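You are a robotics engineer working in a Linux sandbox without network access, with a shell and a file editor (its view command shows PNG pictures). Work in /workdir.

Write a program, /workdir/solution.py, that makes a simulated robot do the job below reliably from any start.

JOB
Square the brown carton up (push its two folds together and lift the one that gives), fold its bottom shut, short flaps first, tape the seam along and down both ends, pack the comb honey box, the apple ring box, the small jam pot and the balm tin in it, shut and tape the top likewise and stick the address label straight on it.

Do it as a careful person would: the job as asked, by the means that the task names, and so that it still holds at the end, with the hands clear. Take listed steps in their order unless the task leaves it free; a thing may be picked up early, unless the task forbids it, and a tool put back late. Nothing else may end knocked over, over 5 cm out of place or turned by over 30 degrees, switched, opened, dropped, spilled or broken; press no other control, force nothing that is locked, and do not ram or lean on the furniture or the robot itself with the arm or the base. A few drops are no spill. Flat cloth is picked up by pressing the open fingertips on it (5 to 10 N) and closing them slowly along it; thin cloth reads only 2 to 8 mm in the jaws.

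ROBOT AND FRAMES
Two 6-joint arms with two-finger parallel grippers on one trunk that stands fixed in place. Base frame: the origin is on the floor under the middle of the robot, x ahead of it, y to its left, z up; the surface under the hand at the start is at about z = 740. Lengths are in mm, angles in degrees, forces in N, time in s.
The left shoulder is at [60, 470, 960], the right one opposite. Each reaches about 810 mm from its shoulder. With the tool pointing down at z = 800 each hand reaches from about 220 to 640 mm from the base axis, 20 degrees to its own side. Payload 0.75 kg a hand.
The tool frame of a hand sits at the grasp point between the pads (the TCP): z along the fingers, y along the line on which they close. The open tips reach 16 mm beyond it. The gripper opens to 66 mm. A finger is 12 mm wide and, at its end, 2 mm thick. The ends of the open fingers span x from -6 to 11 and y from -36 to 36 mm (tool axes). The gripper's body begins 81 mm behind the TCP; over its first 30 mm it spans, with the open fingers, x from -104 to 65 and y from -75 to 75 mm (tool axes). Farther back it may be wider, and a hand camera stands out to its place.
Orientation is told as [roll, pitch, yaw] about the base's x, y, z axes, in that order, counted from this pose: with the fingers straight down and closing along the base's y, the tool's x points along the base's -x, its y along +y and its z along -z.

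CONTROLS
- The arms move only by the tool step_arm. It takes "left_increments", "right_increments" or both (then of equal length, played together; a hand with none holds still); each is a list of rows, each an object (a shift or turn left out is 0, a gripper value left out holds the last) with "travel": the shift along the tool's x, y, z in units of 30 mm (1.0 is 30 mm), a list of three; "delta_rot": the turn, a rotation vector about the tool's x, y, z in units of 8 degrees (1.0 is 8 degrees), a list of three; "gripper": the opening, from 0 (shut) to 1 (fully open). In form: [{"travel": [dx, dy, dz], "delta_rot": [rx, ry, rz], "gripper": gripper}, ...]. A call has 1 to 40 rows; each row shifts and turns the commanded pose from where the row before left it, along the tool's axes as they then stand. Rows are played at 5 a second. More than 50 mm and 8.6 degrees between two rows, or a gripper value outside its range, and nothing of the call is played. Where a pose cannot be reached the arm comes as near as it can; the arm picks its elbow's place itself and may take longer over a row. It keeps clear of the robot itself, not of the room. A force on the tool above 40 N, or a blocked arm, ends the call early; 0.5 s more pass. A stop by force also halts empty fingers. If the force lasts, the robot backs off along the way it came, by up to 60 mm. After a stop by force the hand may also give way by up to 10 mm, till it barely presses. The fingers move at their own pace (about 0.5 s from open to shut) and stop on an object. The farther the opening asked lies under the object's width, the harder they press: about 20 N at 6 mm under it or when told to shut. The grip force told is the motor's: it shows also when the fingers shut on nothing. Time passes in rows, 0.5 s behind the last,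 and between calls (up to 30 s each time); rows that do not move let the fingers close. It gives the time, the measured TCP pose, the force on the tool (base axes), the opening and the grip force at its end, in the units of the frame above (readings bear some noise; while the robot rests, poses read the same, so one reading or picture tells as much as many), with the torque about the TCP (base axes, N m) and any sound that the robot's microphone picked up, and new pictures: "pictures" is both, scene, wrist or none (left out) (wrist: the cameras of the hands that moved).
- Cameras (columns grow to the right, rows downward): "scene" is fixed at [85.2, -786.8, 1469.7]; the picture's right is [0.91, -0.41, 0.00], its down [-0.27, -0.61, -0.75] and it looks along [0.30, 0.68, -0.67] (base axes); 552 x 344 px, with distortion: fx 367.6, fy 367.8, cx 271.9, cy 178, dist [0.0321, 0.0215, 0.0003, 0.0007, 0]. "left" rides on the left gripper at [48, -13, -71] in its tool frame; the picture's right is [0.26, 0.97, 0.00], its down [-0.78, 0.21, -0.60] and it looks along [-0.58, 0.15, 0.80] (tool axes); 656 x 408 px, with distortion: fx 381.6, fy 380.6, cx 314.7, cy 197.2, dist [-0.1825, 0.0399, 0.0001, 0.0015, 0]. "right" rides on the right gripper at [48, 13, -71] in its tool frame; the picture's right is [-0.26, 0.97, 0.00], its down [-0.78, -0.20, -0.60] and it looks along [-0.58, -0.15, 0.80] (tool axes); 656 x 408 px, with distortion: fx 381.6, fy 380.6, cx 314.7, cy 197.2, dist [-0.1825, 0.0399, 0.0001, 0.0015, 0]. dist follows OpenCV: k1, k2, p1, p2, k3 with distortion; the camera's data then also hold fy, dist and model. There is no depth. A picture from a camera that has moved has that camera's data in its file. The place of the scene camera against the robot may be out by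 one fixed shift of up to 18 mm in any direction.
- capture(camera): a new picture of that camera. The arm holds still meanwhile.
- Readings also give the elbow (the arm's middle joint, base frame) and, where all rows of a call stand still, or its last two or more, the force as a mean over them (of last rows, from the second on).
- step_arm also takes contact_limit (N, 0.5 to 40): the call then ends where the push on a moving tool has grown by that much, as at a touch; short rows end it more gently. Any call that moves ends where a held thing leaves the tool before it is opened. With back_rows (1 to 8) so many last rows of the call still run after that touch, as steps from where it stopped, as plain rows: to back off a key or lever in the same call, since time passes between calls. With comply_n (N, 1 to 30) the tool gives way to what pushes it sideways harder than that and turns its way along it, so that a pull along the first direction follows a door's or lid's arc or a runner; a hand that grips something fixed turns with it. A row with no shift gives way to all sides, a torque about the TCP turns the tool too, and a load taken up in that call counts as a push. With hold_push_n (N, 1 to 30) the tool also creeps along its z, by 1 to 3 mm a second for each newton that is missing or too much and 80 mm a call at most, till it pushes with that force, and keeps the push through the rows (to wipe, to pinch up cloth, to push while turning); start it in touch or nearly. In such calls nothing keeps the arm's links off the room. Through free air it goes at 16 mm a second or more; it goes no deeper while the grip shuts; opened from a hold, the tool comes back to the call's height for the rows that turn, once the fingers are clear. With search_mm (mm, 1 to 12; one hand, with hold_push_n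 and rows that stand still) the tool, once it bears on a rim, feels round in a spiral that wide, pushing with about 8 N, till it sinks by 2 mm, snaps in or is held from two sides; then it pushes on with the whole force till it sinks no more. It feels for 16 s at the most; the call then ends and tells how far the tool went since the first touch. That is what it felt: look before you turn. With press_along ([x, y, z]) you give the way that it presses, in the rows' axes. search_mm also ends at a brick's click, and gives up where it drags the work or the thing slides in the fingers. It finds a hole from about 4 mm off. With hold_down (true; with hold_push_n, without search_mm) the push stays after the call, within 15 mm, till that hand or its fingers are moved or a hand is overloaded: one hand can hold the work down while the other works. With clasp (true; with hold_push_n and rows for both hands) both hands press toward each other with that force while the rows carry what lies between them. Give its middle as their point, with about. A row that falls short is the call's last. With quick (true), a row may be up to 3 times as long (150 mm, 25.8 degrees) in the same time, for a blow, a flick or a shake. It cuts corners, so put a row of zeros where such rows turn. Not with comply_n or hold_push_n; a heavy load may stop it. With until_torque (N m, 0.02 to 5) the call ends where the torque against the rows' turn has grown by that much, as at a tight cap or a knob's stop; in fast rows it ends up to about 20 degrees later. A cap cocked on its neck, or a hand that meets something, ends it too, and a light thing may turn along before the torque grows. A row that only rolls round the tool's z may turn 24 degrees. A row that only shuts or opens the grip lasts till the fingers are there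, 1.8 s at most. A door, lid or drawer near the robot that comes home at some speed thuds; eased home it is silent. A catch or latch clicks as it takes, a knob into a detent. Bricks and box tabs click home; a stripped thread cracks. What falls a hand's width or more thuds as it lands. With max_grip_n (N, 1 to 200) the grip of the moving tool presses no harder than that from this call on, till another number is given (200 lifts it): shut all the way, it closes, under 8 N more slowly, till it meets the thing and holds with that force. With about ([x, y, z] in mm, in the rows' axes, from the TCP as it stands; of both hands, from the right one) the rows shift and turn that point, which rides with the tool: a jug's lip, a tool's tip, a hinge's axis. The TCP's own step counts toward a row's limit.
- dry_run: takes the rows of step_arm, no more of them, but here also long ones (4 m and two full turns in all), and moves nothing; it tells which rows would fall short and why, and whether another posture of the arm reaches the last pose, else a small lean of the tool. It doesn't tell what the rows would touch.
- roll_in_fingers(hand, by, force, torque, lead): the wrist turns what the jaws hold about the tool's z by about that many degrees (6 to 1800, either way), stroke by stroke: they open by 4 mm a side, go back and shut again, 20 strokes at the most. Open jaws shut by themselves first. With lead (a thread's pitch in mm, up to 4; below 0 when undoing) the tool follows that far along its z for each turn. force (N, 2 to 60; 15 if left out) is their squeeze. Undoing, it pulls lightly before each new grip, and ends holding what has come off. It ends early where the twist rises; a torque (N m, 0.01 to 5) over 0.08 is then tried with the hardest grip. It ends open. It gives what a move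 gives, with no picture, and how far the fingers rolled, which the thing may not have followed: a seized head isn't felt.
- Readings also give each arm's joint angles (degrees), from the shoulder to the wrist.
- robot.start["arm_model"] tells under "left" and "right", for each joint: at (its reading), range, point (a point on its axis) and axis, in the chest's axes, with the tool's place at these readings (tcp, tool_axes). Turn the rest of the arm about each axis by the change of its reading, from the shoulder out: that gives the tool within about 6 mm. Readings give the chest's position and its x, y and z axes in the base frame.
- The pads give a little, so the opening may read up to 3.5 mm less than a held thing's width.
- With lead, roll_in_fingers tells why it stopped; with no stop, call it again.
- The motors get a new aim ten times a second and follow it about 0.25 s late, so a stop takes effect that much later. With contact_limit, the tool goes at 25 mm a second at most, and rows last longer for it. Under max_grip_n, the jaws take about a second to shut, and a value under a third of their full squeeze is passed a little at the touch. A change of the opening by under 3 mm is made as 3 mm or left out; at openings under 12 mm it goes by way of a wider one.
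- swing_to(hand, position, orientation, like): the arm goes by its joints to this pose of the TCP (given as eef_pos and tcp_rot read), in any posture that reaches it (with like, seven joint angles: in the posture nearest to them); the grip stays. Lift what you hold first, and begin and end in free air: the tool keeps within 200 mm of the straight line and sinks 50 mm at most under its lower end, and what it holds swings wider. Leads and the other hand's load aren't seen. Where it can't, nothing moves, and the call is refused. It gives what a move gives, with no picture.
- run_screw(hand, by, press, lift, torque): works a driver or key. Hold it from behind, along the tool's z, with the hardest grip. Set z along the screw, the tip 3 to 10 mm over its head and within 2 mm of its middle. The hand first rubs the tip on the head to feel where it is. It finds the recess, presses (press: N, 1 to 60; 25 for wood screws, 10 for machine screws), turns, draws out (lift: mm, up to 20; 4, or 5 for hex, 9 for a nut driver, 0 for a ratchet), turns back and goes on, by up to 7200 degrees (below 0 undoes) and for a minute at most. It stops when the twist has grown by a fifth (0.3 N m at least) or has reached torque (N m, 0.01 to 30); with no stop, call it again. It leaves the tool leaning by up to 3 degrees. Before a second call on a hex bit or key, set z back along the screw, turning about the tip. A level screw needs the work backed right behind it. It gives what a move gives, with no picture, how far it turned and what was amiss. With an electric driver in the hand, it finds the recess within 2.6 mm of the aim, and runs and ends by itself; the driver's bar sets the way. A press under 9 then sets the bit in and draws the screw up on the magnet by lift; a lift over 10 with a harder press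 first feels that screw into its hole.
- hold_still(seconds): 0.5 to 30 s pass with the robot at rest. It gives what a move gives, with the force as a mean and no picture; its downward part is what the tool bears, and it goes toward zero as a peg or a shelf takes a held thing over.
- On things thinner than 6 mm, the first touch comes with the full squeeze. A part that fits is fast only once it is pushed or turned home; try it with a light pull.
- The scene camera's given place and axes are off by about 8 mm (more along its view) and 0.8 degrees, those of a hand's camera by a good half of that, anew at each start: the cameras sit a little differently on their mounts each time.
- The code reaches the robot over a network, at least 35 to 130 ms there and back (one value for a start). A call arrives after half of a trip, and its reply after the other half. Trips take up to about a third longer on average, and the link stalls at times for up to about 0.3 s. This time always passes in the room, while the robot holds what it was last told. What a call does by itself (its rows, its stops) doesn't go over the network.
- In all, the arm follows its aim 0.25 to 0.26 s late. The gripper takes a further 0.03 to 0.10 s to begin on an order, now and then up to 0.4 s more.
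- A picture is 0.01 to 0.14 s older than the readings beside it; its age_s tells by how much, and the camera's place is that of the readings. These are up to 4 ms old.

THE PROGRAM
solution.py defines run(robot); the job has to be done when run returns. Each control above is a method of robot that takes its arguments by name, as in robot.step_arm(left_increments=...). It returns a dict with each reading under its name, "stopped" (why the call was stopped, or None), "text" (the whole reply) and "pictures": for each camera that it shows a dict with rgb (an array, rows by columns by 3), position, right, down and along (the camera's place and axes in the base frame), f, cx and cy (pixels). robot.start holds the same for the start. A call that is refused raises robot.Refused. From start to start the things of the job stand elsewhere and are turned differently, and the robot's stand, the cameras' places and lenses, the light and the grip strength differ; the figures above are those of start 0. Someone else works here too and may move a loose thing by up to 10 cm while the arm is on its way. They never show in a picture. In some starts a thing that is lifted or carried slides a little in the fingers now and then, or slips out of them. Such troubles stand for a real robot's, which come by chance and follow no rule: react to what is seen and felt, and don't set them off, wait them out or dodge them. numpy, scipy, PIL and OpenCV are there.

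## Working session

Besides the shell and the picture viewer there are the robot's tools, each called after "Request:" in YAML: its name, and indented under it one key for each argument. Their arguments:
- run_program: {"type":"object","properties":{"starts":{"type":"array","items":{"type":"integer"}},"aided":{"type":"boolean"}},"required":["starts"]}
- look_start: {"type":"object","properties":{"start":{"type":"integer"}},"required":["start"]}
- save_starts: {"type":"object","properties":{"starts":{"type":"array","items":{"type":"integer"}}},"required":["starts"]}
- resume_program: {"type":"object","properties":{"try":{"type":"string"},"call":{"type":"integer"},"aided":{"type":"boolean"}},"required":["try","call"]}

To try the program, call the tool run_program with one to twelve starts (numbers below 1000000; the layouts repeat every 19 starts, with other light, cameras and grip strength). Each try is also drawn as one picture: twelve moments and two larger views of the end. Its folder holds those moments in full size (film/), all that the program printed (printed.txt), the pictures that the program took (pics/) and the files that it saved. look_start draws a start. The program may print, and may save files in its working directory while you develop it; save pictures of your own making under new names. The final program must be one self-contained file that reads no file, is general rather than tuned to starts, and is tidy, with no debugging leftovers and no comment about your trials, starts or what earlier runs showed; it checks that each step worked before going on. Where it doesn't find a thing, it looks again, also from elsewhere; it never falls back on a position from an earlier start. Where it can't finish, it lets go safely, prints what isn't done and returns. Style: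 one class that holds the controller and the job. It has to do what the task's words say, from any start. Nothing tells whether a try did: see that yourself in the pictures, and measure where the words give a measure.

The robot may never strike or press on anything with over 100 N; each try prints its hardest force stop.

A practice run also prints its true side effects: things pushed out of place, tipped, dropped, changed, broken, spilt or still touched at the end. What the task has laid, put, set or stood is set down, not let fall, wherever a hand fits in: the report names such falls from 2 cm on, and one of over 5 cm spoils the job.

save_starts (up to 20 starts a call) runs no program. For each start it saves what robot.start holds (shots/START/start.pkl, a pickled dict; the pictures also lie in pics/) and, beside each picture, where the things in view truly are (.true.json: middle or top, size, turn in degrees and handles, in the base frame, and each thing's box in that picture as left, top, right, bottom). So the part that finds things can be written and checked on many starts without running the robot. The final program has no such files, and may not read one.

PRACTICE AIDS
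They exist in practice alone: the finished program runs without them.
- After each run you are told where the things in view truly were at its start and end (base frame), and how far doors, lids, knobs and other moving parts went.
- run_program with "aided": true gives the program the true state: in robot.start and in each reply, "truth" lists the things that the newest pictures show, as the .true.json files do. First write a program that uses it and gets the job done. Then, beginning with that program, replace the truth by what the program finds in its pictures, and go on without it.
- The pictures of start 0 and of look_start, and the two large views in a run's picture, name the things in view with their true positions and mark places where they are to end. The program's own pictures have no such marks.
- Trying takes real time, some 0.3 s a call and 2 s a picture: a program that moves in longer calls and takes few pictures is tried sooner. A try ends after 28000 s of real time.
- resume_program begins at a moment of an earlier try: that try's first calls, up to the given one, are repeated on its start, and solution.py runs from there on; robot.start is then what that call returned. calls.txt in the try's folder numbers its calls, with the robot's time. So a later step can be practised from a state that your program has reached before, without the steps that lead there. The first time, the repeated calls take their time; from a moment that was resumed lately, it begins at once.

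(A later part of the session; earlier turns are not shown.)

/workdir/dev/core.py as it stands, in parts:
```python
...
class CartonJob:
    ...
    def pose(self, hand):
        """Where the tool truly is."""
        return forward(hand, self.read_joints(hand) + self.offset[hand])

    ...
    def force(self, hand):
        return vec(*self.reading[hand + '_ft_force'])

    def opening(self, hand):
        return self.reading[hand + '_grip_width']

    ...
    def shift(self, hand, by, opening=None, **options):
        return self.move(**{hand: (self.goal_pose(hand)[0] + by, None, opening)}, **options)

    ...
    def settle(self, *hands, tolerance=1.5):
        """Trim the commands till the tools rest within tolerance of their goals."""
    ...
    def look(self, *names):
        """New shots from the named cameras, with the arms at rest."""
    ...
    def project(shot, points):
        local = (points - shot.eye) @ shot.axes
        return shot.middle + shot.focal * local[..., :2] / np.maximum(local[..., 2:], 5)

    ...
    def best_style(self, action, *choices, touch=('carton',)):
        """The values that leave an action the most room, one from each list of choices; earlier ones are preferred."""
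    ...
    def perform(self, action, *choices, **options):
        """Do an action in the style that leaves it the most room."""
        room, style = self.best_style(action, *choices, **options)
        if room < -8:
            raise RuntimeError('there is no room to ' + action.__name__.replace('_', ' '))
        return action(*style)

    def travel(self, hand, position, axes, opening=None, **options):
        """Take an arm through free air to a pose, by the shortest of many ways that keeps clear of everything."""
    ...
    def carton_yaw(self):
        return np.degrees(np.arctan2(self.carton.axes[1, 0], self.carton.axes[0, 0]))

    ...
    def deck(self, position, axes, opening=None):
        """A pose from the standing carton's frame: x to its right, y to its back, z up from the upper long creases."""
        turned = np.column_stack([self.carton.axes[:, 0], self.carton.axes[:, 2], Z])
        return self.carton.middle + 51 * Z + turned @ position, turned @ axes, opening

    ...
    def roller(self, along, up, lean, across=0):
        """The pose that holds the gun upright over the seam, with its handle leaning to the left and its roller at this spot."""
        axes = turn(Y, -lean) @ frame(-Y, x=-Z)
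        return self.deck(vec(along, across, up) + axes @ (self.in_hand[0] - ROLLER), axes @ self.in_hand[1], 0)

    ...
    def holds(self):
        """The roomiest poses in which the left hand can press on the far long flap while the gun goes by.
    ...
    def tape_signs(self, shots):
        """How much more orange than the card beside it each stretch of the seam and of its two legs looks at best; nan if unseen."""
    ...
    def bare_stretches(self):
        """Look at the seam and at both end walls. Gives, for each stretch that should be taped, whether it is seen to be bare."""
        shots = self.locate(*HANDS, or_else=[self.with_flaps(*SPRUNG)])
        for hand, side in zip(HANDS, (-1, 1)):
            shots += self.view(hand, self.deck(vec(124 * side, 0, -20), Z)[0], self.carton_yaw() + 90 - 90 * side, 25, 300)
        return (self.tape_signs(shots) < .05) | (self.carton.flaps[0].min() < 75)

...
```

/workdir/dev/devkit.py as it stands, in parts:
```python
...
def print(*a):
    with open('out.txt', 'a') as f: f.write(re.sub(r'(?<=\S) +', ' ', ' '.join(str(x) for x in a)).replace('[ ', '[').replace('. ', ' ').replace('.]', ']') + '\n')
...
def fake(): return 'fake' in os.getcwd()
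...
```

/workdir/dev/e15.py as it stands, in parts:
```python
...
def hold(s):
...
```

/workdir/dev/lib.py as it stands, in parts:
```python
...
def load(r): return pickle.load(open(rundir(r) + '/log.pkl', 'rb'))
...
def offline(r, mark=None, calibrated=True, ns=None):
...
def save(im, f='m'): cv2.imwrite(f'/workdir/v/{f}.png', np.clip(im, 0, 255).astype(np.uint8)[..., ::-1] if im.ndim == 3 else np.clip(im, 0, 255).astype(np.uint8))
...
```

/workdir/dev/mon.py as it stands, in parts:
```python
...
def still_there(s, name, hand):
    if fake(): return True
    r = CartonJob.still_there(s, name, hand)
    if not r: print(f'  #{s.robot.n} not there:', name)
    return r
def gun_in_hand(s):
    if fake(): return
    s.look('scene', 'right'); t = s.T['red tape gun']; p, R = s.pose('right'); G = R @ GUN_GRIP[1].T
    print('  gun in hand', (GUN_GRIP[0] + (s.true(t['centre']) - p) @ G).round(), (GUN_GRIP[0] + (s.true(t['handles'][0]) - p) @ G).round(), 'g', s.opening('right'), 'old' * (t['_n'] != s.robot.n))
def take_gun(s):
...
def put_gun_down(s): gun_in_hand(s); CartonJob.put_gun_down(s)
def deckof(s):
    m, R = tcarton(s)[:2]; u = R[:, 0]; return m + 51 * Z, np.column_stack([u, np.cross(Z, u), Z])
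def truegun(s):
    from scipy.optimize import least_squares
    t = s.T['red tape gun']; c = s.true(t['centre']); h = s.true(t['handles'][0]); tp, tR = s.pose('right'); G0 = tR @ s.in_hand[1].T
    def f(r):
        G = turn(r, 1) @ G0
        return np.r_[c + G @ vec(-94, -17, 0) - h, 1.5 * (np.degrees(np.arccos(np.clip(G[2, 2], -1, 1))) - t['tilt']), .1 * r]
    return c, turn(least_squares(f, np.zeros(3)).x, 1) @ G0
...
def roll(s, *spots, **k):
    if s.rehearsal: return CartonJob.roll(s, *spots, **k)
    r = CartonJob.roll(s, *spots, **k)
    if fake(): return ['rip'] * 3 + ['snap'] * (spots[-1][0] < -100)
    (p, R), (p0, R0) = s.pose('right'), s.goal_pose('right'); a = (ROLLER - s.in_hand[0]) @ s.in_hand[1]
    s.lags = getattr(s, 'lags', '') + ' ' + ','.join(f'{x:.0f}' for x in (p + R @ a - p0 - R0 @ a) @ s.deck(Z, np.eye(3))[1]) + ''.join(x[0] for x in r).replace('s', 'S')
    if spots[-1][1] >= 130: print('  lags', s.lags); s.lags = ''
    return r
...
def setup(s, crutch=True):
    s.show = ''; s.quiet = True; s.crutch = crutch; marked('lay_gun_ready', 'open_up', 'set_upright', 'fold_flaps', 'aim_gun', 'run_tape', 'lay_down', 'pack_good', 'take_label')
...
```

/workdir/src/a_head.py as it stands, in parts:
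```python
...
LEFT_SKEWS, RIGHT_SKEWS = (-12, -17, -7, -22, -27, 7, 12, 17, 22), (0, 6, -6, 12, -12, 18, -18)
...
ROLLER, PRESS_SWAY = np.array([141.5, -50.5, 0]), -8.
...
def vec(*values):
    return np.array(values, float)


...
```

```bash
cd /workdir/dev && python3 t66.py '064_*' R; python3 t66.py '064_*' L; cat t58.py
```

```text
38  -31:[149 1 -30]l16>15F[-3 9 -1] -33:[126 2 -26]l16>19F[6 0 4]rrr -6:[124 -2 -6]l16>18F[3 1 -11]r
39  -31:[150 1 -29]l16>16F[-2 9 -1] -31:[151 0 -32]l16>16F[-2 8 -1] -33:[126 2 -28]l16>18F[5 0 3]rr -6:[126 -2 -7]l16>18F[3 2 -11]r
40  -31:[149 2 -28]l16>16F[-3 8 0] -31:[151 0 -31]l16>16F[1 6 -4] -33:[125 1 -26]l16>18F[3 -1 4]rr -6:[122 -1 -5]l16>17F[3 2 -10]
42  -31:[151 2 -30]l16>15F[-2 6 -3] -31:[154 1 -30]l16>16F[-1 10 -2] -31:[149 -2 -32]l16>16F[-2 7 -4] -31:[150 -2 -32]l16>16F[-2 5 -5] -33:[122 2 -28]l16>18F[3 0 2] -6:[121 0 -6]l16>17F[1 2 -10]
42  -31:[151 0 -31]l16>16F[-2 9 -1] -33:[121 3 -29]l16>18F[4 0 1] -6:[120 -1 -8]l16>17F[2 2 -9]
42  -31:[152 1 -30]l16>16F[-3 9 -1] -31:[153 0 -30]l16>16F[-1 7 -4] -33:[124 1 -27]l16>18F[3 0 2] -6:[122 -3 -7]l16>17F[1 1 -10]
45  -31:[150 2 -30]l16>16F[-3 9 -2] -31:[152 0 -30]l16>16F[-4 9 -1] -33:[124 1 -28]l16>18F[5 0 1] -6:[121 -1 -6]l16>17F[1 2 -11]
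45  -31:[149 2 -30]l16>16F[-3 9 -1] -31:[151 1 -30]l16>16F[-4 8 -1] -33:[123 1 -29]l16>18F[4 0 1] -6:[120 -2 -6]l16>17F[1 1 -10]
45  -31:[149 2 -31]l16>16F[-4 9 -1] -31:[150 0 -30]l16>16F[-3 9 -1] -33:[124 0 -29]l16>18F[4 1 2] -6:[121 -2 -7]l16>17F[2 1 -10]
48  -31:[148 1 -30]l16>15F[-3 9 -1] -31:[151 0 -31]l16>16F[-3 10 -1] -33:[123 2 -27]l16>18F[4 1 3]r -6:[122 -2 -8]l16>17F[2 2 -11]
52  -31:[149 1 -30]l16>15F[-3 8 -4] -33:[122 3 -27]l16>18F[5 -1 3] -6:[120 0 -5]l16>17F[2 2 -10]
52  -31:[150 1 -29]l16>16F[-3 9 -2] -31:[150 0 -31]l16>16F[-1 9 -1] -33:[121 2 -29]l16>18F[4 -1 2]r -6:[121 -2 -6]l16>17F[1 2 -10]
52 
53  -31:[150 1 -29]l12>12F[-3 9 -2] -31:[151 -1 -32]l12>12F[-3 9 0] -33:[127 1 -28]l12>15F[4 0 2]rr -6:[126 -1 -6]l12>14F[5 1 -11]r
54  -31:[151 2 -31]l16>16F[-3 9 -1] -31:[152 1 -31]l16>16F[-1 9 -4] -31:[153 0 -32]l16>16F[-1 9 -2] -31:[154 -1 -32]l16>17F[1 8 -4] -33:[127 1 -27]l16>19F[4 -1 1]rr -6:[125 -1 -6]l16>18F[3 3 -10]
38  -6:[-124 -2 -13]l47>45F[-22 8 -1] -31:[-125 6 -20]l47>45F[-16 3 12]srs
39  -6:[-125 -1 -13]l47>45F[-20 8 -2] -31:[-125 8 -19]l47>45F[-20 7 14]srs
40  -6:[-124 -2 -11]l47>45F[-20 8 -2] -31:[-125 6 -17]l47>45F[-20 5 14]srs
42  -6:[-119 -1 -11]l47>46F[-18 8 -2] -31:[-123 7 -20]l47>45F[-18 6 13]srs
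42  -6:[-120 -1 -13]l47>46F[-18 7 -1] -31:[-123 5 -21]l47>45F[-14 4 12]srs
42  -6:[-123 -2 -6]l44>42F[-21 7 2]s -31:[-125 4 -13]l44>42F[-18 4 13]rs
45  -6:[-121 -1 -10]l47>46F[-18 6 -3] -31:[-123 6 -20]l47>46F[-14 3 10]srs
45  -6:[-121 -2 -13]l47>46F[-18 8 -2] -31:[-124 2 -28]l47>45F[-5 2 -1]srs
45  -6:[-121 -3 -12]l47>46F[-20 8 -2] -31:[-125 5 -23]l47>46F[-18 5 13]srs
48  -6:[-123 -2 -12]l47>45F[-21 9 -2] -31:[-125 5 -21]l47>46F[-18 5 12]srs
52  -6:[-121 -1 -10]l47>45F[-18 6 -2] -31:[-125 8 -14]l47>45F[-14 2 14]srs
52  -6:[-121 -3 -12]l47>46F[-18 7 -2]r -31:[-119 1 -30]l47>47F[-8 2 4]srs
52 
53  -6:[-134 -3 -15]l44>41F[-25 6 0]r -31:[-133 -1 -30]l44>41F[-23 3 8]rs
54  -6:[-132 -1 -13]l47>44F[-22 6 -3]r -31:[-126 3 -27]l47>45F[-14 1 9]rs
from lib import *
# sounds during taping, with the roller's true deck position where known
for d in sorted(glob.glob('/workdir/runs/' + sys.argv[1])):
    try: D = pickle.load(open(d + '/log.pkl', 'rb'))
    except Exception: continue
    o = ''; last = -99
    for x in D['log']:
        m = re.search(r'heard: (.*)', x['rep'].get('text', ''))
        if m:
            ws = [w.strip() for w in m[1].split(',')]
            if x['n'] - last > 8: o += f"\n   #{x['n']}:"; first = x['n']
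            o += f" +{x['n'] - first}" + ''.join({'rip': 'r', 'snap': 'S'}.get(w, '<' + w + '>') for w in ws); last = x['n']
    print(d[-11:], o)
```

```bash
cd /workdir/dev && cat mk.py try.sh o.sh && cat > t72.py <<'E'
from lib import *
for d in sorted(glob.glob('/workdir/runs/' + sys.argv[1])):
    D = pickle.load(open(d + '/log.pkl', 'rb'))
    for name, m in D['marks'].items():
        if not name.startswith('aim_gun'): continue
        st = pickle.loads(m)
        if not st['in_hand']: continue
        print(d[-2:], ' '.join(f"{x['rep']['right_grip_width']:.1f}/{x['rep']['right_grasp_force']:.0f}" for x in D['log'] if st['_n'] + 3 < x['n'] < st['_n'] + 22 and 'goal' in x and 'right' in x['tracks']))
E
python3 t72.py '064_*'
```

```text
import sys, pickle, base64, glob
core = ''.join(open(f).read() for f in sorted(glob.glob('/workdir/src/*.py')))
open('/workdir/dev/core.py', 'w').write(core)
if len(sys.argv) == 1: sys.exit()
if sys.argv[1] == 'final':
    open('/workdir/solution.py', 'w').write(core); sys.exit()
src = core + open('/workdir/dev/devkit.py').read() + '\n' + ''.join(open(f).read() for f in sys.argv[1].split(','))
states = {}
for r, name in zip(sys.argv[2::2], sys.argv[3::2]):
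    d = sorted(glob.glob(f'/workdir/runs/{r}'))[0]; m = pickle.load(open(d + '/log.pkl', 'rb'))['marks'][name]
    print(d, 'call', pickle.loads(m)['_n']); states[int(d.split('start')[-1].split('_')[0])] = base64.b64encode(m).decode()
if states: src += '\nSTATE = %r.get(startno())\n' % states
compile(src, 's', 'exec')
open('/workdir/solution.py', 'w').write(src)
#!/bin/bash
# try.sh eN.py run mark [-v]: build from a mark and dry-run offline
cd /workdir/dev; o=$(python3 mk.py $1 "$2" $3) || exit; echo $o; python3 fake.py "$2" ${o##* } $4 | grep -v '^$'
#!/bin/bash
# print out.txt of the newest run(s)
n=$(ls /workdir/runs | tail -1 | cut -c1-3); for d in /workdir/runs/${1:-$n}_*; do echo "-- $d"; cut -c1-${W:-200} $d/out.txt; done
38 21.7/30 21.7/30 22.2/29 22.4/30 21.8/30 21.7/30 22.7/30 22.6/30 22.0/30 21.9/30 21.9/30 21.7/30 21.7/30
39 21.8/32 21.8/31 21.8/31 22.1/31 22.1/31 21.8/30 21.8/31 22.5/31 22.3/32 22.1/32 21.9/31 21.9/31 21.8/31
40 21.8/29 21.8/28 21.8/29 22.3/29 22.3/29 21.8/29 21.8/29 22.8/29 22.6/29 22.1/29 21.9/29 21.9/29 21.8/29
42 21.8/21 21.8/21 21.8/21 21.8/21 21.8/21 22.7/21 22.8/21 22.0/21 21.8/20 23.0/21 22.5/21 22.3/21 22.3/21 22.3/21
42 21.8/21 21.8/20 22.7/21 22.8/21 22.1/21 21.8/21 23.0/21 22.7/21 22.3/21 22.3/21 22.3/21 21.8/21 21.8/21
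42 21.8/22 21.8/21 21.8/21 22.0/21 22.1/21 24.2/21 21.8/21 23.7/22 22.7/21 21.8/21 21.8/21 21.8/21 21.8/22
45 21.8/23 21.8/23 21.8/23 22.0/24 22.1/23 21.9/23 21.8/23 22.8/23 22.7/23 22.2/23 22.2/23 22.2/23 21.8/23
45 21.8/23 21.8/23 21.8/23 22.3/23 22.3/23 21.9/23 21.8/23 22.8/24 22.4/23 22.4/23 22.3/23 22.3/23 21.8/24
45 21.8/23 21.8/23 21.8/23 22.2/23 22.4/23 21.9/23 21.8/24 22.8/23 22.2/23 22.0/23 22.0/23 22.0/23 21.8/23
48 21.8/21 21.8/22 21.8/21 22.4/22 22.8/21 21.9/21 21.8/21 23.0/21 22.6/21 22.4/21 21.8/21 21.8/21 21.8/22
52 21.8/23 21.8/23 22.6/23 22.6/23 22.3/24 21.8/23 23.2/23 22.9/23 22.0/23 22.0/23 22.0/23 21.8/23 21.8/22
52 21.8/23 21.8/22 21.8/23 22.3/22 22.3/23 21.8/23 21.8/23 21.8/23 21.8/23 21.8/23 21.8/22 21.8/23 21.8/23
52 
53 21.7/32 21.7/32 21.7/32 22.0/32 22.0/32 21.7/33 21.7/32 21.7/32 21.7/32 21.7/31 21.7/32 21.7/32 21.7/32
54 21.4/33 21.4/33 21.4/33 21.4/33 21.4/33 21.8/33 21.8/33 21.4/33 21.4/33 21.4/33 21.8/33 21.8/33 21.8/33 21.8/33
```

```bash
cd /workdir/dev && for k in 38 39 40 42 45 48 52 53 54; do echo $k $(grep -E "gun in hand" ../runs/064_start$k/out.txt | sed 's/gun in hand//' | tr '\n' '|'); done; sed -n 1,200p ../src/d_fit.py | grep -n "def " ; grep -n "def deck" -A8 ../src/*.py
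```

```text
38 [2 2 -1] [-92 -15 1] g 21.7 | [6 -1 -2] [-89 -17 -0] g 21.9 |
39 [3 -0 -4] [-90 -18 1] g 21.8 | [3 -1 -4] [-91 -15 -0] g 21.9 |
40 [6 -0 -1] [-87 -19 1] g 21.8 | [7 0 -2] [-88 -15 1] g 21.9 |
42 [5 -1 -2] [-89 -19 1] g 21.8 | [5 -3 -2] [-89 -16 3] g 22.3 | [5 -1 -0] [-89 -19 1] g 21.8 | [6 -3 -1] [-88 -16 3] g 22.3 | [5 -1 -2] [-88 -19 1] g 21.8 | [14 -2 -4] [-81 -18 -1] g 21.8 |
45 [3 -1 -3] [-91 -19 1] g 21.8 | [3 0 -3] [-91 -13 1] g 22.2 | [3 -0 -1] [-90 -19 1] g 21.8 | [3 1 -2] [-91 -12 1] g 22.3 | [3 -0 0] [-91 -19 2] g 21.8 | [3 1 0] [-92 -13 1] g 22.0 |
48 [-2 1 -2] [-96 -15 1] g 21.8 | [6 -0 -1] [-88 -17 1] g 21.8 |
52 [-4 -2 -2] [-97 -17 1] g 21.8 | [8 1 -4] [-87 -12 -0] g 22.0 | [-2 -2 -11] [-95 -17 -2] g 21.8 | [3 3 -11] [-90 -13 -4] g 21.8 | [-2 -2 -2] [-95 -19 2] g 21.8 |
53 [1 -1 -2] [-93 -18 1] g 21.7 | [2 -0 3] [-91 -18 5] g 21.7 |
54 [4 -0 -0] [-89 -18 -1] g 21.4 | [3 1 5] [-91 -13 3] g 21.8 |
4:    def hand_solids(self, hand, joints, opening):
12:    def link_solids(self, hand, joints):
19:    def unhidden(self, shot, margin=9):
28:    def rim_samples(self, shot, solids, spacing):
49:    def spot_pixels(self, shot, corners, spots):
53:    def match_rim(self, shot, solids, paint, reach, spacing=9.):
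64:        def shifted(rows, by):
77:    def fit(self, shots, build, start, spread, paint, reaches=(20, 10, 5, 3), spacing=9.):
91:            def misses(values):
111:    def carton_solids(middle, axes, square, flaps):
131:    def card_on_table(self, shot):
135:    def card_on_anything(self, shot):
139:    def find_flat_carton(self, shots):
161:    def fit_mount(self, shots):
169:        def build(error):
177:    def calibrate(self, shots):
179:        def build(numbers):
../src/g_stand.py:4:    def deck(self, position, axes, opening=None):
../src/g_stand.py-5-        """A pose from the standing carton's frame: x to its right, y to its back, z up from the upper long creases."""
../src/g_stand.py-6-        turned = np.column_stack([self.carton.axes[:, 0], self.carton.axes[:, 2], Z])
../src/g_stand.py-7-        return self.carton.middle + 51 * Z + turned @ position, turned @ axes, opening
../src/g_stand.py-8-
../src/g_stand.py-9-    def plan_stand_up(self):
../src/g_stand.py-10-        """The roomiest way to stand the lying carton on its far end by its upper near flap: room, poses and the carton after it."""
../src/g_stand.py-11-        middle, axes, square = self.carton.middle, self.carton.axes, self.carton.square
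../src/g_stand.py-12-        standing = turn(Z, WORK_YAW) @ turn(X, -90)
```

```bash
cd /workdir/dev && cat > e41.py <<'E'
def tp(s, tag, h):
    if fake(): return
    s.look('scene', 'right'); c, G = truegun(s); o, D = deckof(s); p, R = s.pose('right'); o2, D2 = s.deck(0 * Z, np.eye(3))[:2]; Gd = D.T @ G
    print(f' #{s.robot.n}', tag, ''.join(x[0] for x in h), 'read', ((p + R @ ((ROLLER - s.in_hand[0]) @ s.in_hand[1]) - o2) @ D2).round(), 'true', ((c + G @ ROLLER - o) @ D).round(), 'blade', ((c + G @ vec(131, -24, 0) - o) @ D).round(),
          'lean', round(np.degrees(np.arctan2(Gd[0, 0], -Gd[2, 0]))), 'carton', ((o - o2) @ D2).round(), 'F', (s.force('right') @ D2).round(), 'g', s.opening('right'))
def exp(s):
    setup(s, False)
    def R(*spots, **k): h = list(s.roll(*spots, **k)); tp(s, spots[-1][:3], h); return h
    s.perform(s.hold_seam, LEFT_SKEWS); lean = 16
    s.travel('right', *s.roller(165, 45, lean + 12)); R((152, -31, lean), rest=1); s.settle('right'); tp(s, 'settled', '')
    for x in (118, 110, 102, 94, 86):
        R((x, -31, lean), speed=30); h = R((x + 2, -6, lean), speed=30); h += R((x, -33, lean), speed=30)
        if 'rip' in h: break
    R((x + 3, -6, lean), speed=30)
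    R((140, -2, lean + 1), (138, 18, lean + 4), (124, 26, lean + 5), (110, 22, lean + 5), (110, 2, lean + 3, PRESS_SWAY), speed=40); R((0, 2, 15, PRESS_SWAY), speed=40)
    s.shift('left', 60 * Z)
    room, (hold, lean) = s.best_style(s.end_tape, s.holds(), (47, 44, 50))
    s.travel('left', hold[0] + 35 * Z, *hold[1:]); s.shift('left', -55 * Z, speed=40)
    R((-60, 2, 18, PRESS_SWAY), speed=40); R((-112, 4, 28, PRESS_SWAY), speed=40); R((-122, 22, 34), (-142, 18, 40), (-150, -6, lean), speed=40)
    R((-125, -6, lean), speed=30); R((-113, -6, lean), speed=30); R((-113, -14, lean), speed=30); R((-113, -22, lean), speed=30); R((-113, -31, lean), speed=30)
    R((-148, -28, lean), (-148, -5, 42), (-142, 30, 32), (-110, 110, 15), speed=60); s.roll((80, 130, 15)); s.shift('left', 70 * Z - 25 * hold[1][:, 2], speed=50)
    s.put_gun_down(); s.bare_stretches()
E
./try.sh mon.py,e41.py 064_start42 aim_gun2 | tail -5; python3 mk.py mon.py,e41.py 064_start42 aim_gun2 064_start45 aim_gun 064_start52 aim_gun
```

```text
/workdir/runs/064_start42 call 142
  tape 100 100 100 100 100 100 100 100 100 100 100 100 100 100 100 100
/workdir/runs/064_start42 call 142
/workdir/runs/064_start45 call 185
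/workdir/runs/064_start52 call 131
```

Request:
resume_program:
  try: "064_start42"
  call: 142
  aided: true

```text
start 42: the program ran to its end; ended at 529 s after 70 calls; force stops 0; side effects: none; picture: runs/066_start42/film.png
truly, at the start (base frame, mm): brown carton middle [353.0, -30.0, 742.0], turned -80.0 degrees; comb honey box middle [284.0, 190.0, 755.0], turned -106.0 degrees; brown carton inside top [309.0, -38.0, 828.0], turned -80.0 degrees; apple ring box middle [388.0, 170.0, 758.0], turned -43.0 degrees; small jam pot middle [535.0, 312.0, 759.0], turned 150.0 degrees; balm tin middle [410.0, 352.0, 753.0], turned -178.0 degrees; address label middle [568.0, 189.0, 815.0], turned -88.0 degrees; brown carton left wall middle [347.0, 4.0, 749.0], turned to 2.0 degrees (shut 90.0, open 0.0); brown carton left bottom flap middle [259.0, -12.0, 749.0], turned to 0.0 degrees (shut 90.0, open 0.0); brown carton left top flap middle [436.0, 20.0, 749.0], turned to 0.0 degrees (shut 90.0, open 0.0); brown carton front bottom flap middle [261.0, -47.0, 742.0], turned to 0.0 degrees (shut 90.0, open 0.0); brown carton front top flap middle [446.0, -14.0, 742.0], turned to 0.0 degrees (shut 90.0, open 0.0); brown carton back wall middle [383.0, -198.0, 752.0], turned to 178.0 degrees (shut 90.0, open 0.0); brown carton back bottom flap middle [291.0, -214.0, 752.0], turned to 0.0 degrees (shut 90.0, open 0.0); brown carton back top flap middle [476.0, -181.0, 752.0], turned to 0.0 degrees (shut 90.0, open 0.0); brown carton right wall middle [390.0, -232.0, 745.0], turned to 2.0 degrees (shut 90.0, open 0.0)
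truly, at the end (base frame, mm): brown carton middle [290.0, -231.0, 876.0], turned -68.0 degrees; comb honey box middle [284.0, 190.0, 755.0], turned -106.0 degrees; brown carton inside top [371.0, -198.0, 921.0], turned -68.0 degrees; apple ring box middle [388.0, 170.0, 758.0], turned -43.0 degrees; small jam pot middle [535.0, 312.0, 759.0], turned 150.0 degrees; balm tin middle [410.0, 352.0, 753.0], turned -178.0 degrees; address label middle [568.0, 189.0, 815.0], turned -88.0 degrees; brown carton left wall middle [325.0, -85.0, 876.0], turned to 89.9 degrees (shut 90.0, open 0.0); brown carton right wall middle [417.0, -311.0, 876.0], turned to 89.9 degrees (shut 90.0, open 0.0); brown carton left bottom flap middle [341.0, -125.0, 923.0], turned to 89.9 degrees (shut 90.0, open 0.0); brown carton right bottom flap middle [401.0, -271.0, 923.0], turned to 89.9 degrees (shut 90.0, open 0.0); red tape gun middle [414.0, -611.0, 769.0], turned 17.0 degrees; brown carton right top flap middle [417.0, -311.0, 787.0], turned to 0.1 degrees (shut 90.0, open 0.0); brown carton left top flap middle [325.0, -85.0, 787.0], turned to -0.1 degrees (shut 90.0, open 0.0); brown carton back bottom flap middle [411.0, -182.0, 927.0], turned to 90.2 degrees (shut 90.0, open 0.0); brown carton front bottom flap middle [330.0, -215.0, 927.0], turned to 90.2 degrees (shut 90.0, open 0.0)
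truly, parts that move: brown carton left wall turns from 90 (shut) to 0 (open) degrees: 2 at the start, 2 to 135 on the way, 89.9 at the end; brown carton left bottom flap turns from 90 (shut) to 0 (open) degrees: 0 at the start, 0 to 95.4 on the way, 89.9 at the end; brown carton left top flap turns from 90 (shut) to 0 (open) degrees: 0 at the start, -0.1 to 0 on the way, -0.1 at the end; brown carton front bottom flap turns from 90 (shut) to 0 (open) degrees: 0 at the start, -1.5 to 90.3 on the way, 90.2 at the end; brown carton front top flap turns from 90 (shut) to 0 (open) degrees: 0 at the start, -1.6 to 3.4 on the way, 1.6 at the end; brown carton back wall turns from 90 (shut) to 0 (open) degrees: 178 at the start, 45 to 178 on the way, 90.1 at the end; brown carton back bottom flap turns from 90 (shut) to 0 (open) degrees: 0 at the start, -2.8 to 90.3 on the way, 90.2 at the end; brown carton back top flap turns from 90 (shut) to 0 (open) degrees: 0 at the start, -0.3 to 2.7 on the way, -0.3 at the end
```

```bash
cd /workdir/dev && W=260 ./o.sh
```

```text
-- /workdir/runs/066_start42
 #148 (152, -31, 16) read [151 3 -29] true [151 4 -29] blade [174 4 -12] lean 15 carton [1 -2 0] F [-2 8 -1] g 21.8
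 #150 settled read [152 1 -31] true [149 2 -31] blade [172 3 -14] lean 15 carton [1 -2 0] F [-1 8 -2] g 21.8
 #152 (118, -31, 16) read [133 -1 -30] true [139 1 -28] blade [160 2 -10] lean 20 carton [1 -2 0] F [7 -6 -7] g 21.8
 #154 (120, -6, 16) read [130 -1 -7] true [136 2 -6] blade [157 2 12] lean 19 carton [1 -2 0] F [2 2 -10] g 22.1
 #156 (118, -33, 16) read [129 1 -30] true [135 5 -29] blade [157 5 -11] lean 20 carton [1 -2 0] F [4 -1 2] g 22.3
 #158 (110, -31, 16) read [125 -0 -30] true [136 4 -29] blade [157 4 -9] lean 21 carton [0 -2 0] F [8 -7 -8] g 22.5
 #160 (112, -6, 16) read [123 -1 -7] true [136 7 -5] blade [157 6 14] lean 21 carton [-0 -0 0] F [1 1 -10] g 22.5
 #162 (110, -33, 16) read [123 1 -29] true [136 8 -28] blade [157 7 -9] lean 22 carton [-0 -0 0] F [2 -0 2] g 22.5
 #164 (102, -31, 16) read [118 -0 -29] true [138 9 -27] blade [158 8 -7] lean 24 carton [-1 -0 0] F [8 -7 -8] g 23.0
 #166 (104, -6, 16) r read [115 -1 -7] true [137 8 -4] blade [157 7 16] lean 24 carton [-1 -0 0] F [2 1 -10] g 23.1
 #168 (102, -33, 16) read [115 3 -29] true [137 12 -27] blade [157 10 -6] lean 24 carton [-1 -0 0] F [3 1 3] g 23.1
 #170 (105, -6, 16) read [115 -1 -6] true [135 9 -4] blade [155 8 16] lean 23 carton [-1 -1 0] F [2 2 -10] g 23.2
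 #172 (110, 2, 19) r read [110 -1 15] true [117 8 14] blade [138 7 33] lean 20 carton [-1 -1 0] F [-4 7 8] g 22.0
 #174 (0, 2, 15) rr read [8 -1 14] true [15 -5 14] blade [37 -4 32] lean 18 carton [-1 -1 0] F [6 -5 -0] g 22.1
 #179 (-60, 2, 18) rr read [-53 -0 15] true [-48 -4 14] blade [-26 -4 32] lean 20 carton [-1 -1 0] F [7 -4 1] g 22.1
 #181 (-112, 4, 28) r read [-106 -4 14] true [-97 -4 13] blade [-80 -4 36] lean 31 carton [-1 -1 0] F [9 -4 -3] g 22.1
 #183 (-150, -6, 47) read [-151 -1 -7] true [-149 2 -10] blade [-138 2 17] lean 46 carton [-1 -1 0] F [9 -4 -5] g 21.8
 #185 (-125, -6, 47) read [-129 -1 -11] true [-135 0 -20] blade [-123 0 6] lean 43 carton [-1 -1 0] F [-19 7 -2] g 22.4
 #187 (-113, -6, 47) read [-120 -1 -11] true [-134 0 -26] blade [-120 0 -1] lean 40 carton [-1 -1 0] F [-18 6 -3] g 23.2
 #189 (-113, -14, 47) srs read [-119 0 -12] true [-137 -0 -29] blade [-122 -1 -5] lean 38 carton [-1 -1 0] F [-17 7 4] g 23.4
 #191 (-113, -22, 47) read [-120 4 -14] true [-134 1 -28] blade [-120 1 -3] lean 40 carton [-1 -1 0] F [-19 7 8] g 23.2
 #193 (-113, -31, 47) read [-124 7 -18] true [-136 0 -29] blade [-122 -0 -4] lean 41 carton [-1 -1 0] F [-19 6 14] g 22.8
 #195 (-110, 110, 15) read [-112 -1 106] true [-120 3 102] blade [-97 3 118] lean 12 carton [-1 -2 0] F [-3 1 -8] g 22.3
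  lags -1,3,2 15,-1,1 10,-1,-1 11,1,3 15,-1,1 11,-1,-1 13,1,4 16,-0,2 11,-1,-1r 13,3,4 10,-1,-0 0,8,13r 8,7,12rr 7,8,12rr 7,4,10r -1,-1,-1 -4,-1,-5 -7,-1,-6 -6,0,2SrS -7,4,8 -11,7,14 -2,-1,-5 -2,0,1
  gun in hand [6 -4 -3] [-88 -17 3] g 22.3 
#210 carton [368 -198] y-67 sq90 242/324 178/306
  tape 2 31 32 32 32 33 32 32 32 32 31 33 0 33 23 22
```

```bash
cd /workdir/dev && ls ../runs/064_start52/c20* ../runs/064_start52/c21*; cat mont.py | head -20; sed -n '/run_tape #157/,$p' ../runs/064_start52/out.txt | cut -c1-200 | head -30
```

```text
../runs/064_start52/c205_left.png
../runs/064_start52/c206_right.png
../runs/064_start52/c207_scene.png
../runs/064_start52/c208_left.png
../runs/064_start52/c209_right.png
../runs/064_start52/c210_right.png
../runs/064_start52/c212_right.png
import sys
from PIL import Image, ImageDraw
def mont(files, out, cols=3, scale=1.0):
    ims=[Image.open(f).convert('RGB') for f in files]
    W=int(max(i.size[0] for i in ims)*scale); H=int(max(i.size[1] for i in ims)*scale)
    o=Image.new('RGB',(W*cols,H*((len(ims)+cols-1)//cols)))
    for j,(im,f) in enumerate(zip(ims,files)):
        im=im.resize((int(im.size[0]*scale),int(im.size[1]*scale)),Image.LANCZOS)
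        ImageDraw.Draw(im).text((3,3),f.split('/')[-1],fill=(255,255,0))
        o.paste(im,((j%cols)*W,(j//cols)*H))
    o.save(out)
if __name__=='__main__':
    mont(sys.argv[4:], sys.argv[1], int(sys.argv[2]), float(sys.argv[3]))
== run_tape #157 475s cpu48
#160 carton [371 -203] y-69 sq90 315/357 274/333
  tape 0 31 32 32 32 32 32 32 31 31 31 31 -0 31 1 -1
  #165 find tape gun 0.49 [453 -636 -171] err [67 29 4]
  gun in hand [-2 -2 -11] [-95 -17 -2] g 21.8 
  #176 aim [1 1 8] [-0 -5 -0] seen [58 25 101] true [59 25 100] [90 90 90 90]
== aim_gun2 #176 529s cpu52
  lags -2,1,2 12,2,4r 8,-2,-0 7,9,14rrr -3,-1,-1rrr -8,-2,-6r -6,1,1SrS -3,-0,-4 -3,-0,-0
  gun in hand [3 3 -11] [-90 -13 -4] g 21.8 
== run_tape2 #204 616s cpu54
#207 carton [410 -209] y-53 sq90 290/332 262/322
  tape 32 32 32 32 32 31 31 31 31 30 32 1 31 31 9 10
  #212 find tape gun 0.49 [466 -643 -172] err [68 27 4]
  gun in hand [-2 -2 -2] [-95 -19 2] g 21.8 
  #223 aim [1 1 3] [-1 -1 -1] seen [59 6 101] true [61 8 100] [90 90 90 90]
== aim_gun3 #223 671s cpu59
  start_tape room -inf [12]
carton', 'shut_and_tape_bottom'); s.let_go()
                     ~~~~~^^^^^^^^^^^^^^^^^^^^^^^^^^^^^^^^^^^^^^^^^^^^
  File "solution.py", line 2096, in steps
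    for n in STEPS[STEPS.index(first):STEPS.index(last) + 1]: getattr(s, n)(); s.mark(n)
                                                              ~~~~~~~~~~~~~^^
  File "solution.py", line 1900, in shut_and_tape_bottom
    self.close_end()
    ~~~~~~~~~~~~~~^^
  File "solution.py", line 1563, in close_end
    self.insist(self.run_tape)
    ~~~~~~~~~~~^^^^^^^^^^^^^^^
  File "solution.py", line 1877, in insist
    if not any(step(*arguments) for _ in range(4)):
```

```bash
cd /workdir/dev && rm -f ../v/m.png; python3 mont.py ../v/m.png 2 1.0 ../runs/064_start52/c20{6_right,7_scene,8_left,9_right}.png; python3 - <<'E'
from lib import *
D = pickle.load(open('/workdir/runs/064_start52/log.pkl', 'rb'))
for x in D['log']:
    if 176 <= x['n'] <= 200: r = x['rep']; print(x['n'], x['call'], list(x.get('tracks', [])), np.round(r['left_eef_pos']), np.round(r['left_ft_force']), np.round(r['right_eef_pos']), np.round(r['right_ft_force']), r['right_grip_width'], r.get('heard'), (r.get('stopped') or '')[:50])
E
```

```text
Traceback (most recent call last):
  File "<stdin>", line 4, in <module>
KeyError: 'left_eef_pos'
```

View /workdir/v/m.png

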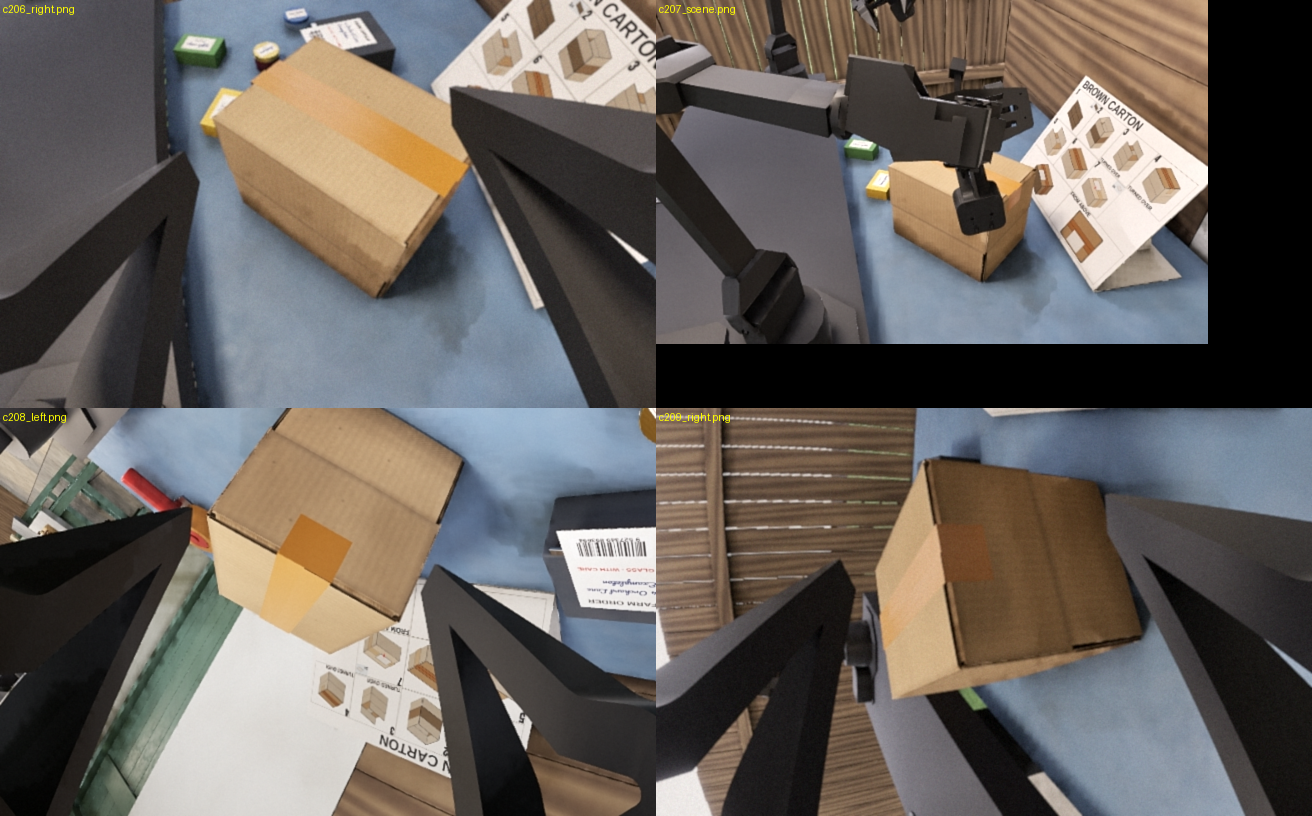

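```bash
cd /workdir/dev && cat lib.py; cat ../src/c_camera.py; python3 - <<'E'
from lib import *
D = pickle.load(open('/workdir/runs/064_start52/log.pkl', 'rb'))
for x in D['log']:
    r = x['rep']
    if 176 <= x['n'] <= 200 and 'left_eef_pos' in r: print(x['n'], x['call'], list(x.get('tracks', [])), np.round(r['left_eef_pos']), np.round(r['left_ft_force']), np.round(r['right_eef_pos']), np.round(r['right_ft_force']), r['right_grip_width'], r.get('heard'), (r.get('stopped') or '')[:50])
E
```

```text
from core import *
import pickle, glob, sys, time
np.set_printoptions(precision=1, suppress=True, linewidth=220)
def rundir(r): return sorted(glob.glob(f'/workdir/runs/{r}'))[-1]
def load(r): return pickle.load(open(rundir(r) + '/log.pkl', 'rb'))
def RPY(*a): return Rotation.from_euler('xyz', a, degrees=True).as_matrix() @ TOOL_DOWN
def offline(r, mark=None, calibrated=True, ns=None):
    D = load(r); s = CartonJob.__new__(CartonJob); s.mount = D['mount']; s.balance = D.get('balance') or {h: np.ones(3) for h in HANDS + ('scene',)}
    if mark: s.__dict__.update(pickle.loads(D['marks'][mark]))
    s.offset = D['offset'] if calibrated else {h: np.zeros(6) for h in HANDS}
    s.mount_error = D['mount_error'] if calibrated else {h: np.zeros(6) for h in HANDS + ('scene',)}
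    shots = []
    for x in D['shots']:
        if ns is not None and x['n'] not in ns: continue
        if 'args' not in x:
            x['args'] = (x['name'], dict(rgb=x['rgb'], f=x['focal'][0], fy=x['focal'][1], cx=x['middle'][0], cy=x['middle'][1], dist=x['dist'], position=x['given'][0], right=x['given'][1][:, 0], down=x['given'][1][:, 1], along=x['given'][1][:, 2]), x['joints'], x['openings'])
        if x['args'][1]['rgb'] is None: x['args'][1]['rgb'] = cv2.imread(f"{rundir(r)}/c{x['n']:03d}_{x['args'][0]}.png")[..., ::-1]
        sh = s.develop(*x['args']); sh.n = x['n']; sh.T = x['T']; shots.append(sh)
    return s, shots, D
def save(im, f='m'): cv2.imwrite(f'/workdir/v/{f}.png', np.clip(im, 0, 255).astype(np.uint8)[..., ::-1] if im.ndim == 3 else np.clip(im, 0, 255).astype(np.uint8))
def tile(ims, cols, scale=1.):
    ims = [cv2.resize(i, None, fx=scale, fy=scale, interpolation=cv2.INTER_AREA if scale < 1 else cv2.INTER_CUBIC) for i in ims]
    H = max(i.shape[0] for i in ims); W = max(i.shape[1] for i in ims); o = np.zeros((H * -(-len(ims) // cols), W * cols, 3), np.uint8)
    for j, i in enumerate(ims): o[j // cols * H:j // cols * H + i.shape[0], j % cols * W:j % cols * W + i.shape[1]] = i if i.ndim == 3 else i[..., None]
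    return o
def rq(rep, h):
    r = vec(*rep[h + '_joint angles'])[[0, 1, 3, 4, 5, 6]]; return inverse(h, vec(*rep[h + '_eef_pos']), RPY(*rep[h + '_tcp_rot']), r)
def draw(s, sh, solids, col=(255, 0, 255)):
    im = sh.raw.copy()
    if hasattr(sh, 'seen'): im[~sh.seen] //= 2
    for so in solids:
        cs, _ = cv2.findContours(s.outline(sh, [so]), cv2.RETR_EXTERNAL, cv2.CHAIN_APPROX_SIMPLE); cv2.drawContours(im, cs, -1, col, 1)
    cv2.putText(im, f'{sh.n} {sh.name}', (5, 20), 0, .7, (255, 255, 0), 2); return im

    # ---------------------------------------------------------------- cameras

    @staticmethod
    def picture_axes(picture):
        u, _, vt = np.linalg.svd(np.column_stack([picture['right'], picture['down'], picture['along']]))
        return u @ vt

    def look(self, *names):
        """New shots from the named cameras, with the arms at rest."""
        hands = [name for name in names if name in HANDS]
        if hands:
            self.play({hand: [(self.goal[hand], None)] for hand in hands}, pictures='both' if 'scene' in names else 'wrist')
        else:
            self.reading.update(self.robot.capture(camera='scene'))
        return [self.shot(name) for name in names]

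    def shot(self, name):
        """The newest picture of a camera, with what is needed to place it."""
        return self.develop(name, self.reading['pictures'][name], {hand: self.read_joints(hand) for hand in HANDS},
                            {hand: self.opening(hand) for hand in HANDS})

    def develop(self, name, picture, joints, openings):
        """Take the lens distortion out of a picture."""
        height, width = picture['rgb'].shape[:2]
        size = (width, height) if name == 'scene' else (width + 100, height + 60)
        shot = SimpleNamespace(name=name, joints=joints, openings=openings, focal=picture['f'], middle=vec(*size) / 2,
                               given=(vec(*picture['position']), self.picture_axes(picture)))
        lens = np.array([[picture['f'], 0, picture['cx']], [0, picture['fy'], picture['cy']], [0, 0, 1]])
        pinhole = np.array([[shot.focal, 0, shot.middle[0]], [0, shot.focal, shot.middle[1]], [0, 0, 1]])
        columns, rows = cv2.initUndistortRectifyMap(lens, vec(*picture['dist']), None, pinhole, size, cv2.CV_32FC1)
        shot.inside = (columns > 1) & (columns < width - 2) & (rows > 1) & (rows < height - 2)
        shot.raw = cv2.GaussianBlur(cv2.remap(picture['rgb'].astype(np.uint8), columns, rows, cv2.INTER_LINEAR), (0, 0), .6)
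        shot.seen = self.unhidden(self.place(shot))
        return shot

    def tones(self, shot, pixels=None):
        """How light, warm and green a shot is, all over or at some pixels, without the camera's colour cast."""
        rgb = shot.raw if pixels is None else self.sample(shot.raw, pixels)
        red, green, blue = cv2.split(rgb * self.balance[shot.name].astype(np.float32))
        return SimpleNamespace(light=(red + green + blue) / 3, redness=red - blue, warm=(red - blue) / (red + blue + 20),
                               green=(2 * green - red - blue) / (2 * green + red + blue + 40))

    def balance_colours(self, shots):
        """Set a camera's gains so that the table, the bluest large area before the robot, always has the same hue."""
        grid = np.stack(np.meshgrid(np.arange(260, 560, 6.), np.arange(-550, 300, 6.), [TABLE]), axis=-1)[:, :, 0]
        colours = np.vstack([self.sample(shot.raw, self.project(shot, grid))[self.sample(shot.seen, self.project(shot, grid)) > .99]
                             for shot in shots])
        colours = colours[(colours.mean(axis=1) > 50) & (colours.max(axis=1) < 250)]
        if len(colours) > 300:
            colours = colours[np.argsort(colours[:, 0] / colours[:, 2])]
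            table = np.median(colours[len(colours) // 20:len(colours) // 3], axis=0)
            self.balance[shots[0].name] = np.clip(vec(.87, 1, 1.14) * table[1] / table, .85, 1.15)

    def place(self, shot):
        """Give a shot its camera's true place."""
        error = self.mount_error[shot.name]
        if shot.name == 'scene':
            shot.eye, shot.axes = shot.given[0] + error[:3], turn(error[3:], 1) @ shot.given[1]
        else:
            position, axes = forward(shot.name, shot.joints[shot.name] + self.offset[shot.name])
            shot.eye = position + axes @ (self.mount[shot.name][0] + error[:3])
            shot.axes = axes @ turn(error[3:], 1) @ self.mount[shot.name][1]
        return shot

    @staticmethod
    def project(shot, points):
        local = (points - shot.eye) @ shot.axes
        return shot.middle + shot.focal * local[..., :2] / np.maximum(local[..., 2:], 5)

    @staticmethod
    def on_plane(shot, pixels, point, normal=Z):
        """Where the rays through these pixels meet a plane."""
        flat = (np.asarray(pixels, float) - shot.middle) / shot.focal
        rays = np.concatenate([flat, np.ones_like(flat[..., :1])], axis=-1) @ shot.axes.T
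        return shot.eye + rays * ((point - shot.eye) @ normal / (rays @ normal))[..., None]

    @staticmethod
    def sample(image, pixels):
        pixels = pixels.astype(np.float32)
        return cv2.remap(image.astype(np.float32), pixels[..., 0], pixels[..., 1], cv2.INTER_LINEAR)

    def outline(self, shot, solids):
        """The pixels that convex solids cover."""
        mask = np.zeros(shot.inside.shape, np.uint8)
        for solid in solids:
            depth = (solid - shot.eye) @ shot.axes[:, 2] - 12
            front, behind = solid[depth > 0], solid[depth <= 0]
            if len(front):
                share = depth[depth > 0, None] / (depth[depth > 0, None] - depth[None, depth <= 0])
                cut = (front[:, None] + share[..., None] * (behind[None] - front[:, None])).reshape(-1, 3)
                pixels = self.project(shot, np.vstack([front, cut]))
                cv2.fillConvexPoly(mask, cv2.convexHull(np.round(pixels * 4).astype(np.int32)), 1, shift=2)
        return mask
177 step_arm ['left'] [ 348. -117. 1028.] [-5.  7. -0.] [ 392. -238. 1225.] [ 4.  5. -1.] 21.8 None 
178 step_arm ['left'] [ 348. -118. 1005.] [ 1. -2.  3.] [ 392. -238. 1225.] [ 4.  5. -2.] 21.8 None 
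179 step_arm ['left'] [ 350. -121.  946.] [ 4. -4. 15.] [ 392. -238. 1225.] [ 4.  4. -2.] 21.8 None 
180 step_arm ['right'] [ 350. -121.  946.] [ 2. -2. 16.] [ 408. -300. 1162.] [6. 7. 1.] 21.8 None 
181 step_arm ['right'] [ 350. -121.  946.] [ 2. -1. 16.] [ 419. -326. 1096.] [ 8.  6. -2.] 21.8 None 
182 step_arm ['right'] [ 350. -121.  946.] [ 2. -3. 16.] [ 418. -326. 1094.] [ 8.  5. -1.] 21.8 None 
183 step_arm ['right'] [ 350. -121.  946.] [ 1. -1. 16.] [ 405. -292. 1094.] [ 1. -4.  2.] 22.3 rip 
184 step_arm ['right'] [ 350. -121.  946.] [ 1. -2. 16.] [ 404. -293. 1118.] [  2.  -0. -10.] 22.3 None 
185 step_arm ['right'] [ 349. -121.  946.] [ 1. -1. 15.] [ 358. -192. 1139.] [-2. -7.  2.] 21.8 rip, rip, rip 
186 step_arm ['left'] [ 346. -117.  978.] [-2.  1. -6.] [ 358. -192. 1139.] [-1. -6.  2.] 22.0 None 
187 step_arm ['left'] [416. -98. 978.] [-10.  12.  -0.] [ 358. -190. 1139.] [-2. -4.  2.] 21.8 None 
188 step_arm ['left'] [ 418. -101.  942.] [ 4. -1. 14.] [ 358. -190. 1139.] [-1. -4.  2.] 21.8 None 
189 step_arm ['right'] [ 418. -101.  942.] [ 1.  1. 13.] [ 273.   47. 1078.] [  0. -14.  -7.] 21.8 rip, rip, rip 
190 step_arm ['right'] [ 418. -102.  941.] [ 1. -1. 12.] [ 283.   17. 1072.] [ 0. 19. -2.] 21.8 rip 
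191 step_arm ['right'] [ 418. -102.  941.] [ 0. -1. 13.] [ 283.   16. 1054.] [-2.  8.  4.] 21.8 snap, rip, snap 
192 step_arm ['right'] [ 418. -102.  941.] [-0.  2. 13.] [ 323.  -81. 1229.] [ 1.  5. -4.] 21.8 None 
193 step_arm ['right'] [ 418. -102.  941.] [ 1.  2. 13.] [ 393. -261. 1254.] [5. 7. 3.] 21.8 None 
194 step_arm ['left'] [ 420.  -76. 1006.] [-2.  0. -5.] [ 393. -262. 1254.] [4. 6. 1.] 21.8 None 
195 step_arm ['right'] [ 420.  -76. 1007.] [-1.  1. -6.] [ 393. -262. 1254.] [3. 5. 1.] 21.8 None 
196 step_arm ['left'] [ 334.  196. 1102.] [ 6. -7.  3.] [ 393. -263. 1255.] [ 4.  5. -1.] 21.8 None 
197 step_arm ['right'] [ 333.  198. 1102.] [ 5. -5.  2.] [ 337. -692.  855.] [ 1. -1.  1.] 21.8 None 
198 step_arm ['right'] [ 333.  198. 1102.] [ 4. -4.  3.] [ 336. -692.  791.] [1. 1. 3.] 21.8 None 
199 step_arm ['right'] [ 332.  199. 1102.] [ 4. -3.  2.] [ 336. -692.  789.] [-2.  1.  1.] 21.8 None 
200 step_arm ['right'] [ 332.  199. 1102.] [ 4. -5.  2.] [ 336. -691.  789.] [ 1. -2.  2.] 21.8 None 
```

```bash
cd /workdir/dev && cat > t73.py <<'E'
from lib import *
s, shots, D = offline('064_start52', 'aim_gun3', ns=range(205, 210))
print(s.carton.middle, s.carton_yaw())
np.set_printoptions(precision=2)
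for sh in shots: print(sh.n, sh.name, s.tape_signs([sh]))
sh = shots[1]; im = sh.raw.copy()
for along in range(-110, 111, 20):
    for a in (7, 13, 36, 42, -7, -13, -36, -42): cv2.circle(im, tuple(s.project(sh, s.deck(vec(along, a, 2), Z)[0]).round().astype(int).tolist()), 1, (0, 0, 255), -1)
save(cv2.resize(im[50:330, 230:560], None, fx=3, fy=3, interpolation=cv2.INTER_CUBIC))
E
rm -f ../v/m.png; python3 t73.py
```

```text
[ 409.5 -210.1  876. ] -53.4308771832722
205 left [0.32 0.32 0.32 0.32 0.32 0.31 0.31 0.31 0.31 0.3  0.3   nan 0.24 0.23  nan  nan]
206 right [0.08 0.05 0.04 0.03 0.04 0.06 0.11 0.18 0.25 0.3  0.32  nan  nan  nan  nan  nan]
207 scene [nan nan nan nan nan nan nan nan nan nan nan nan nan nan nan nan]
208 left [0.17 0.15 0.14 0.13 0.12 0.11 0.1   nan  nan  nan  nan  nan 0.31 0.31  nan  nan]
209 right [  nan   nan   nan   nan   nan  0.02  0.02  0.01  0.   -0.   -0.    0.01   nan   nan  0.09  0.1 ]
```

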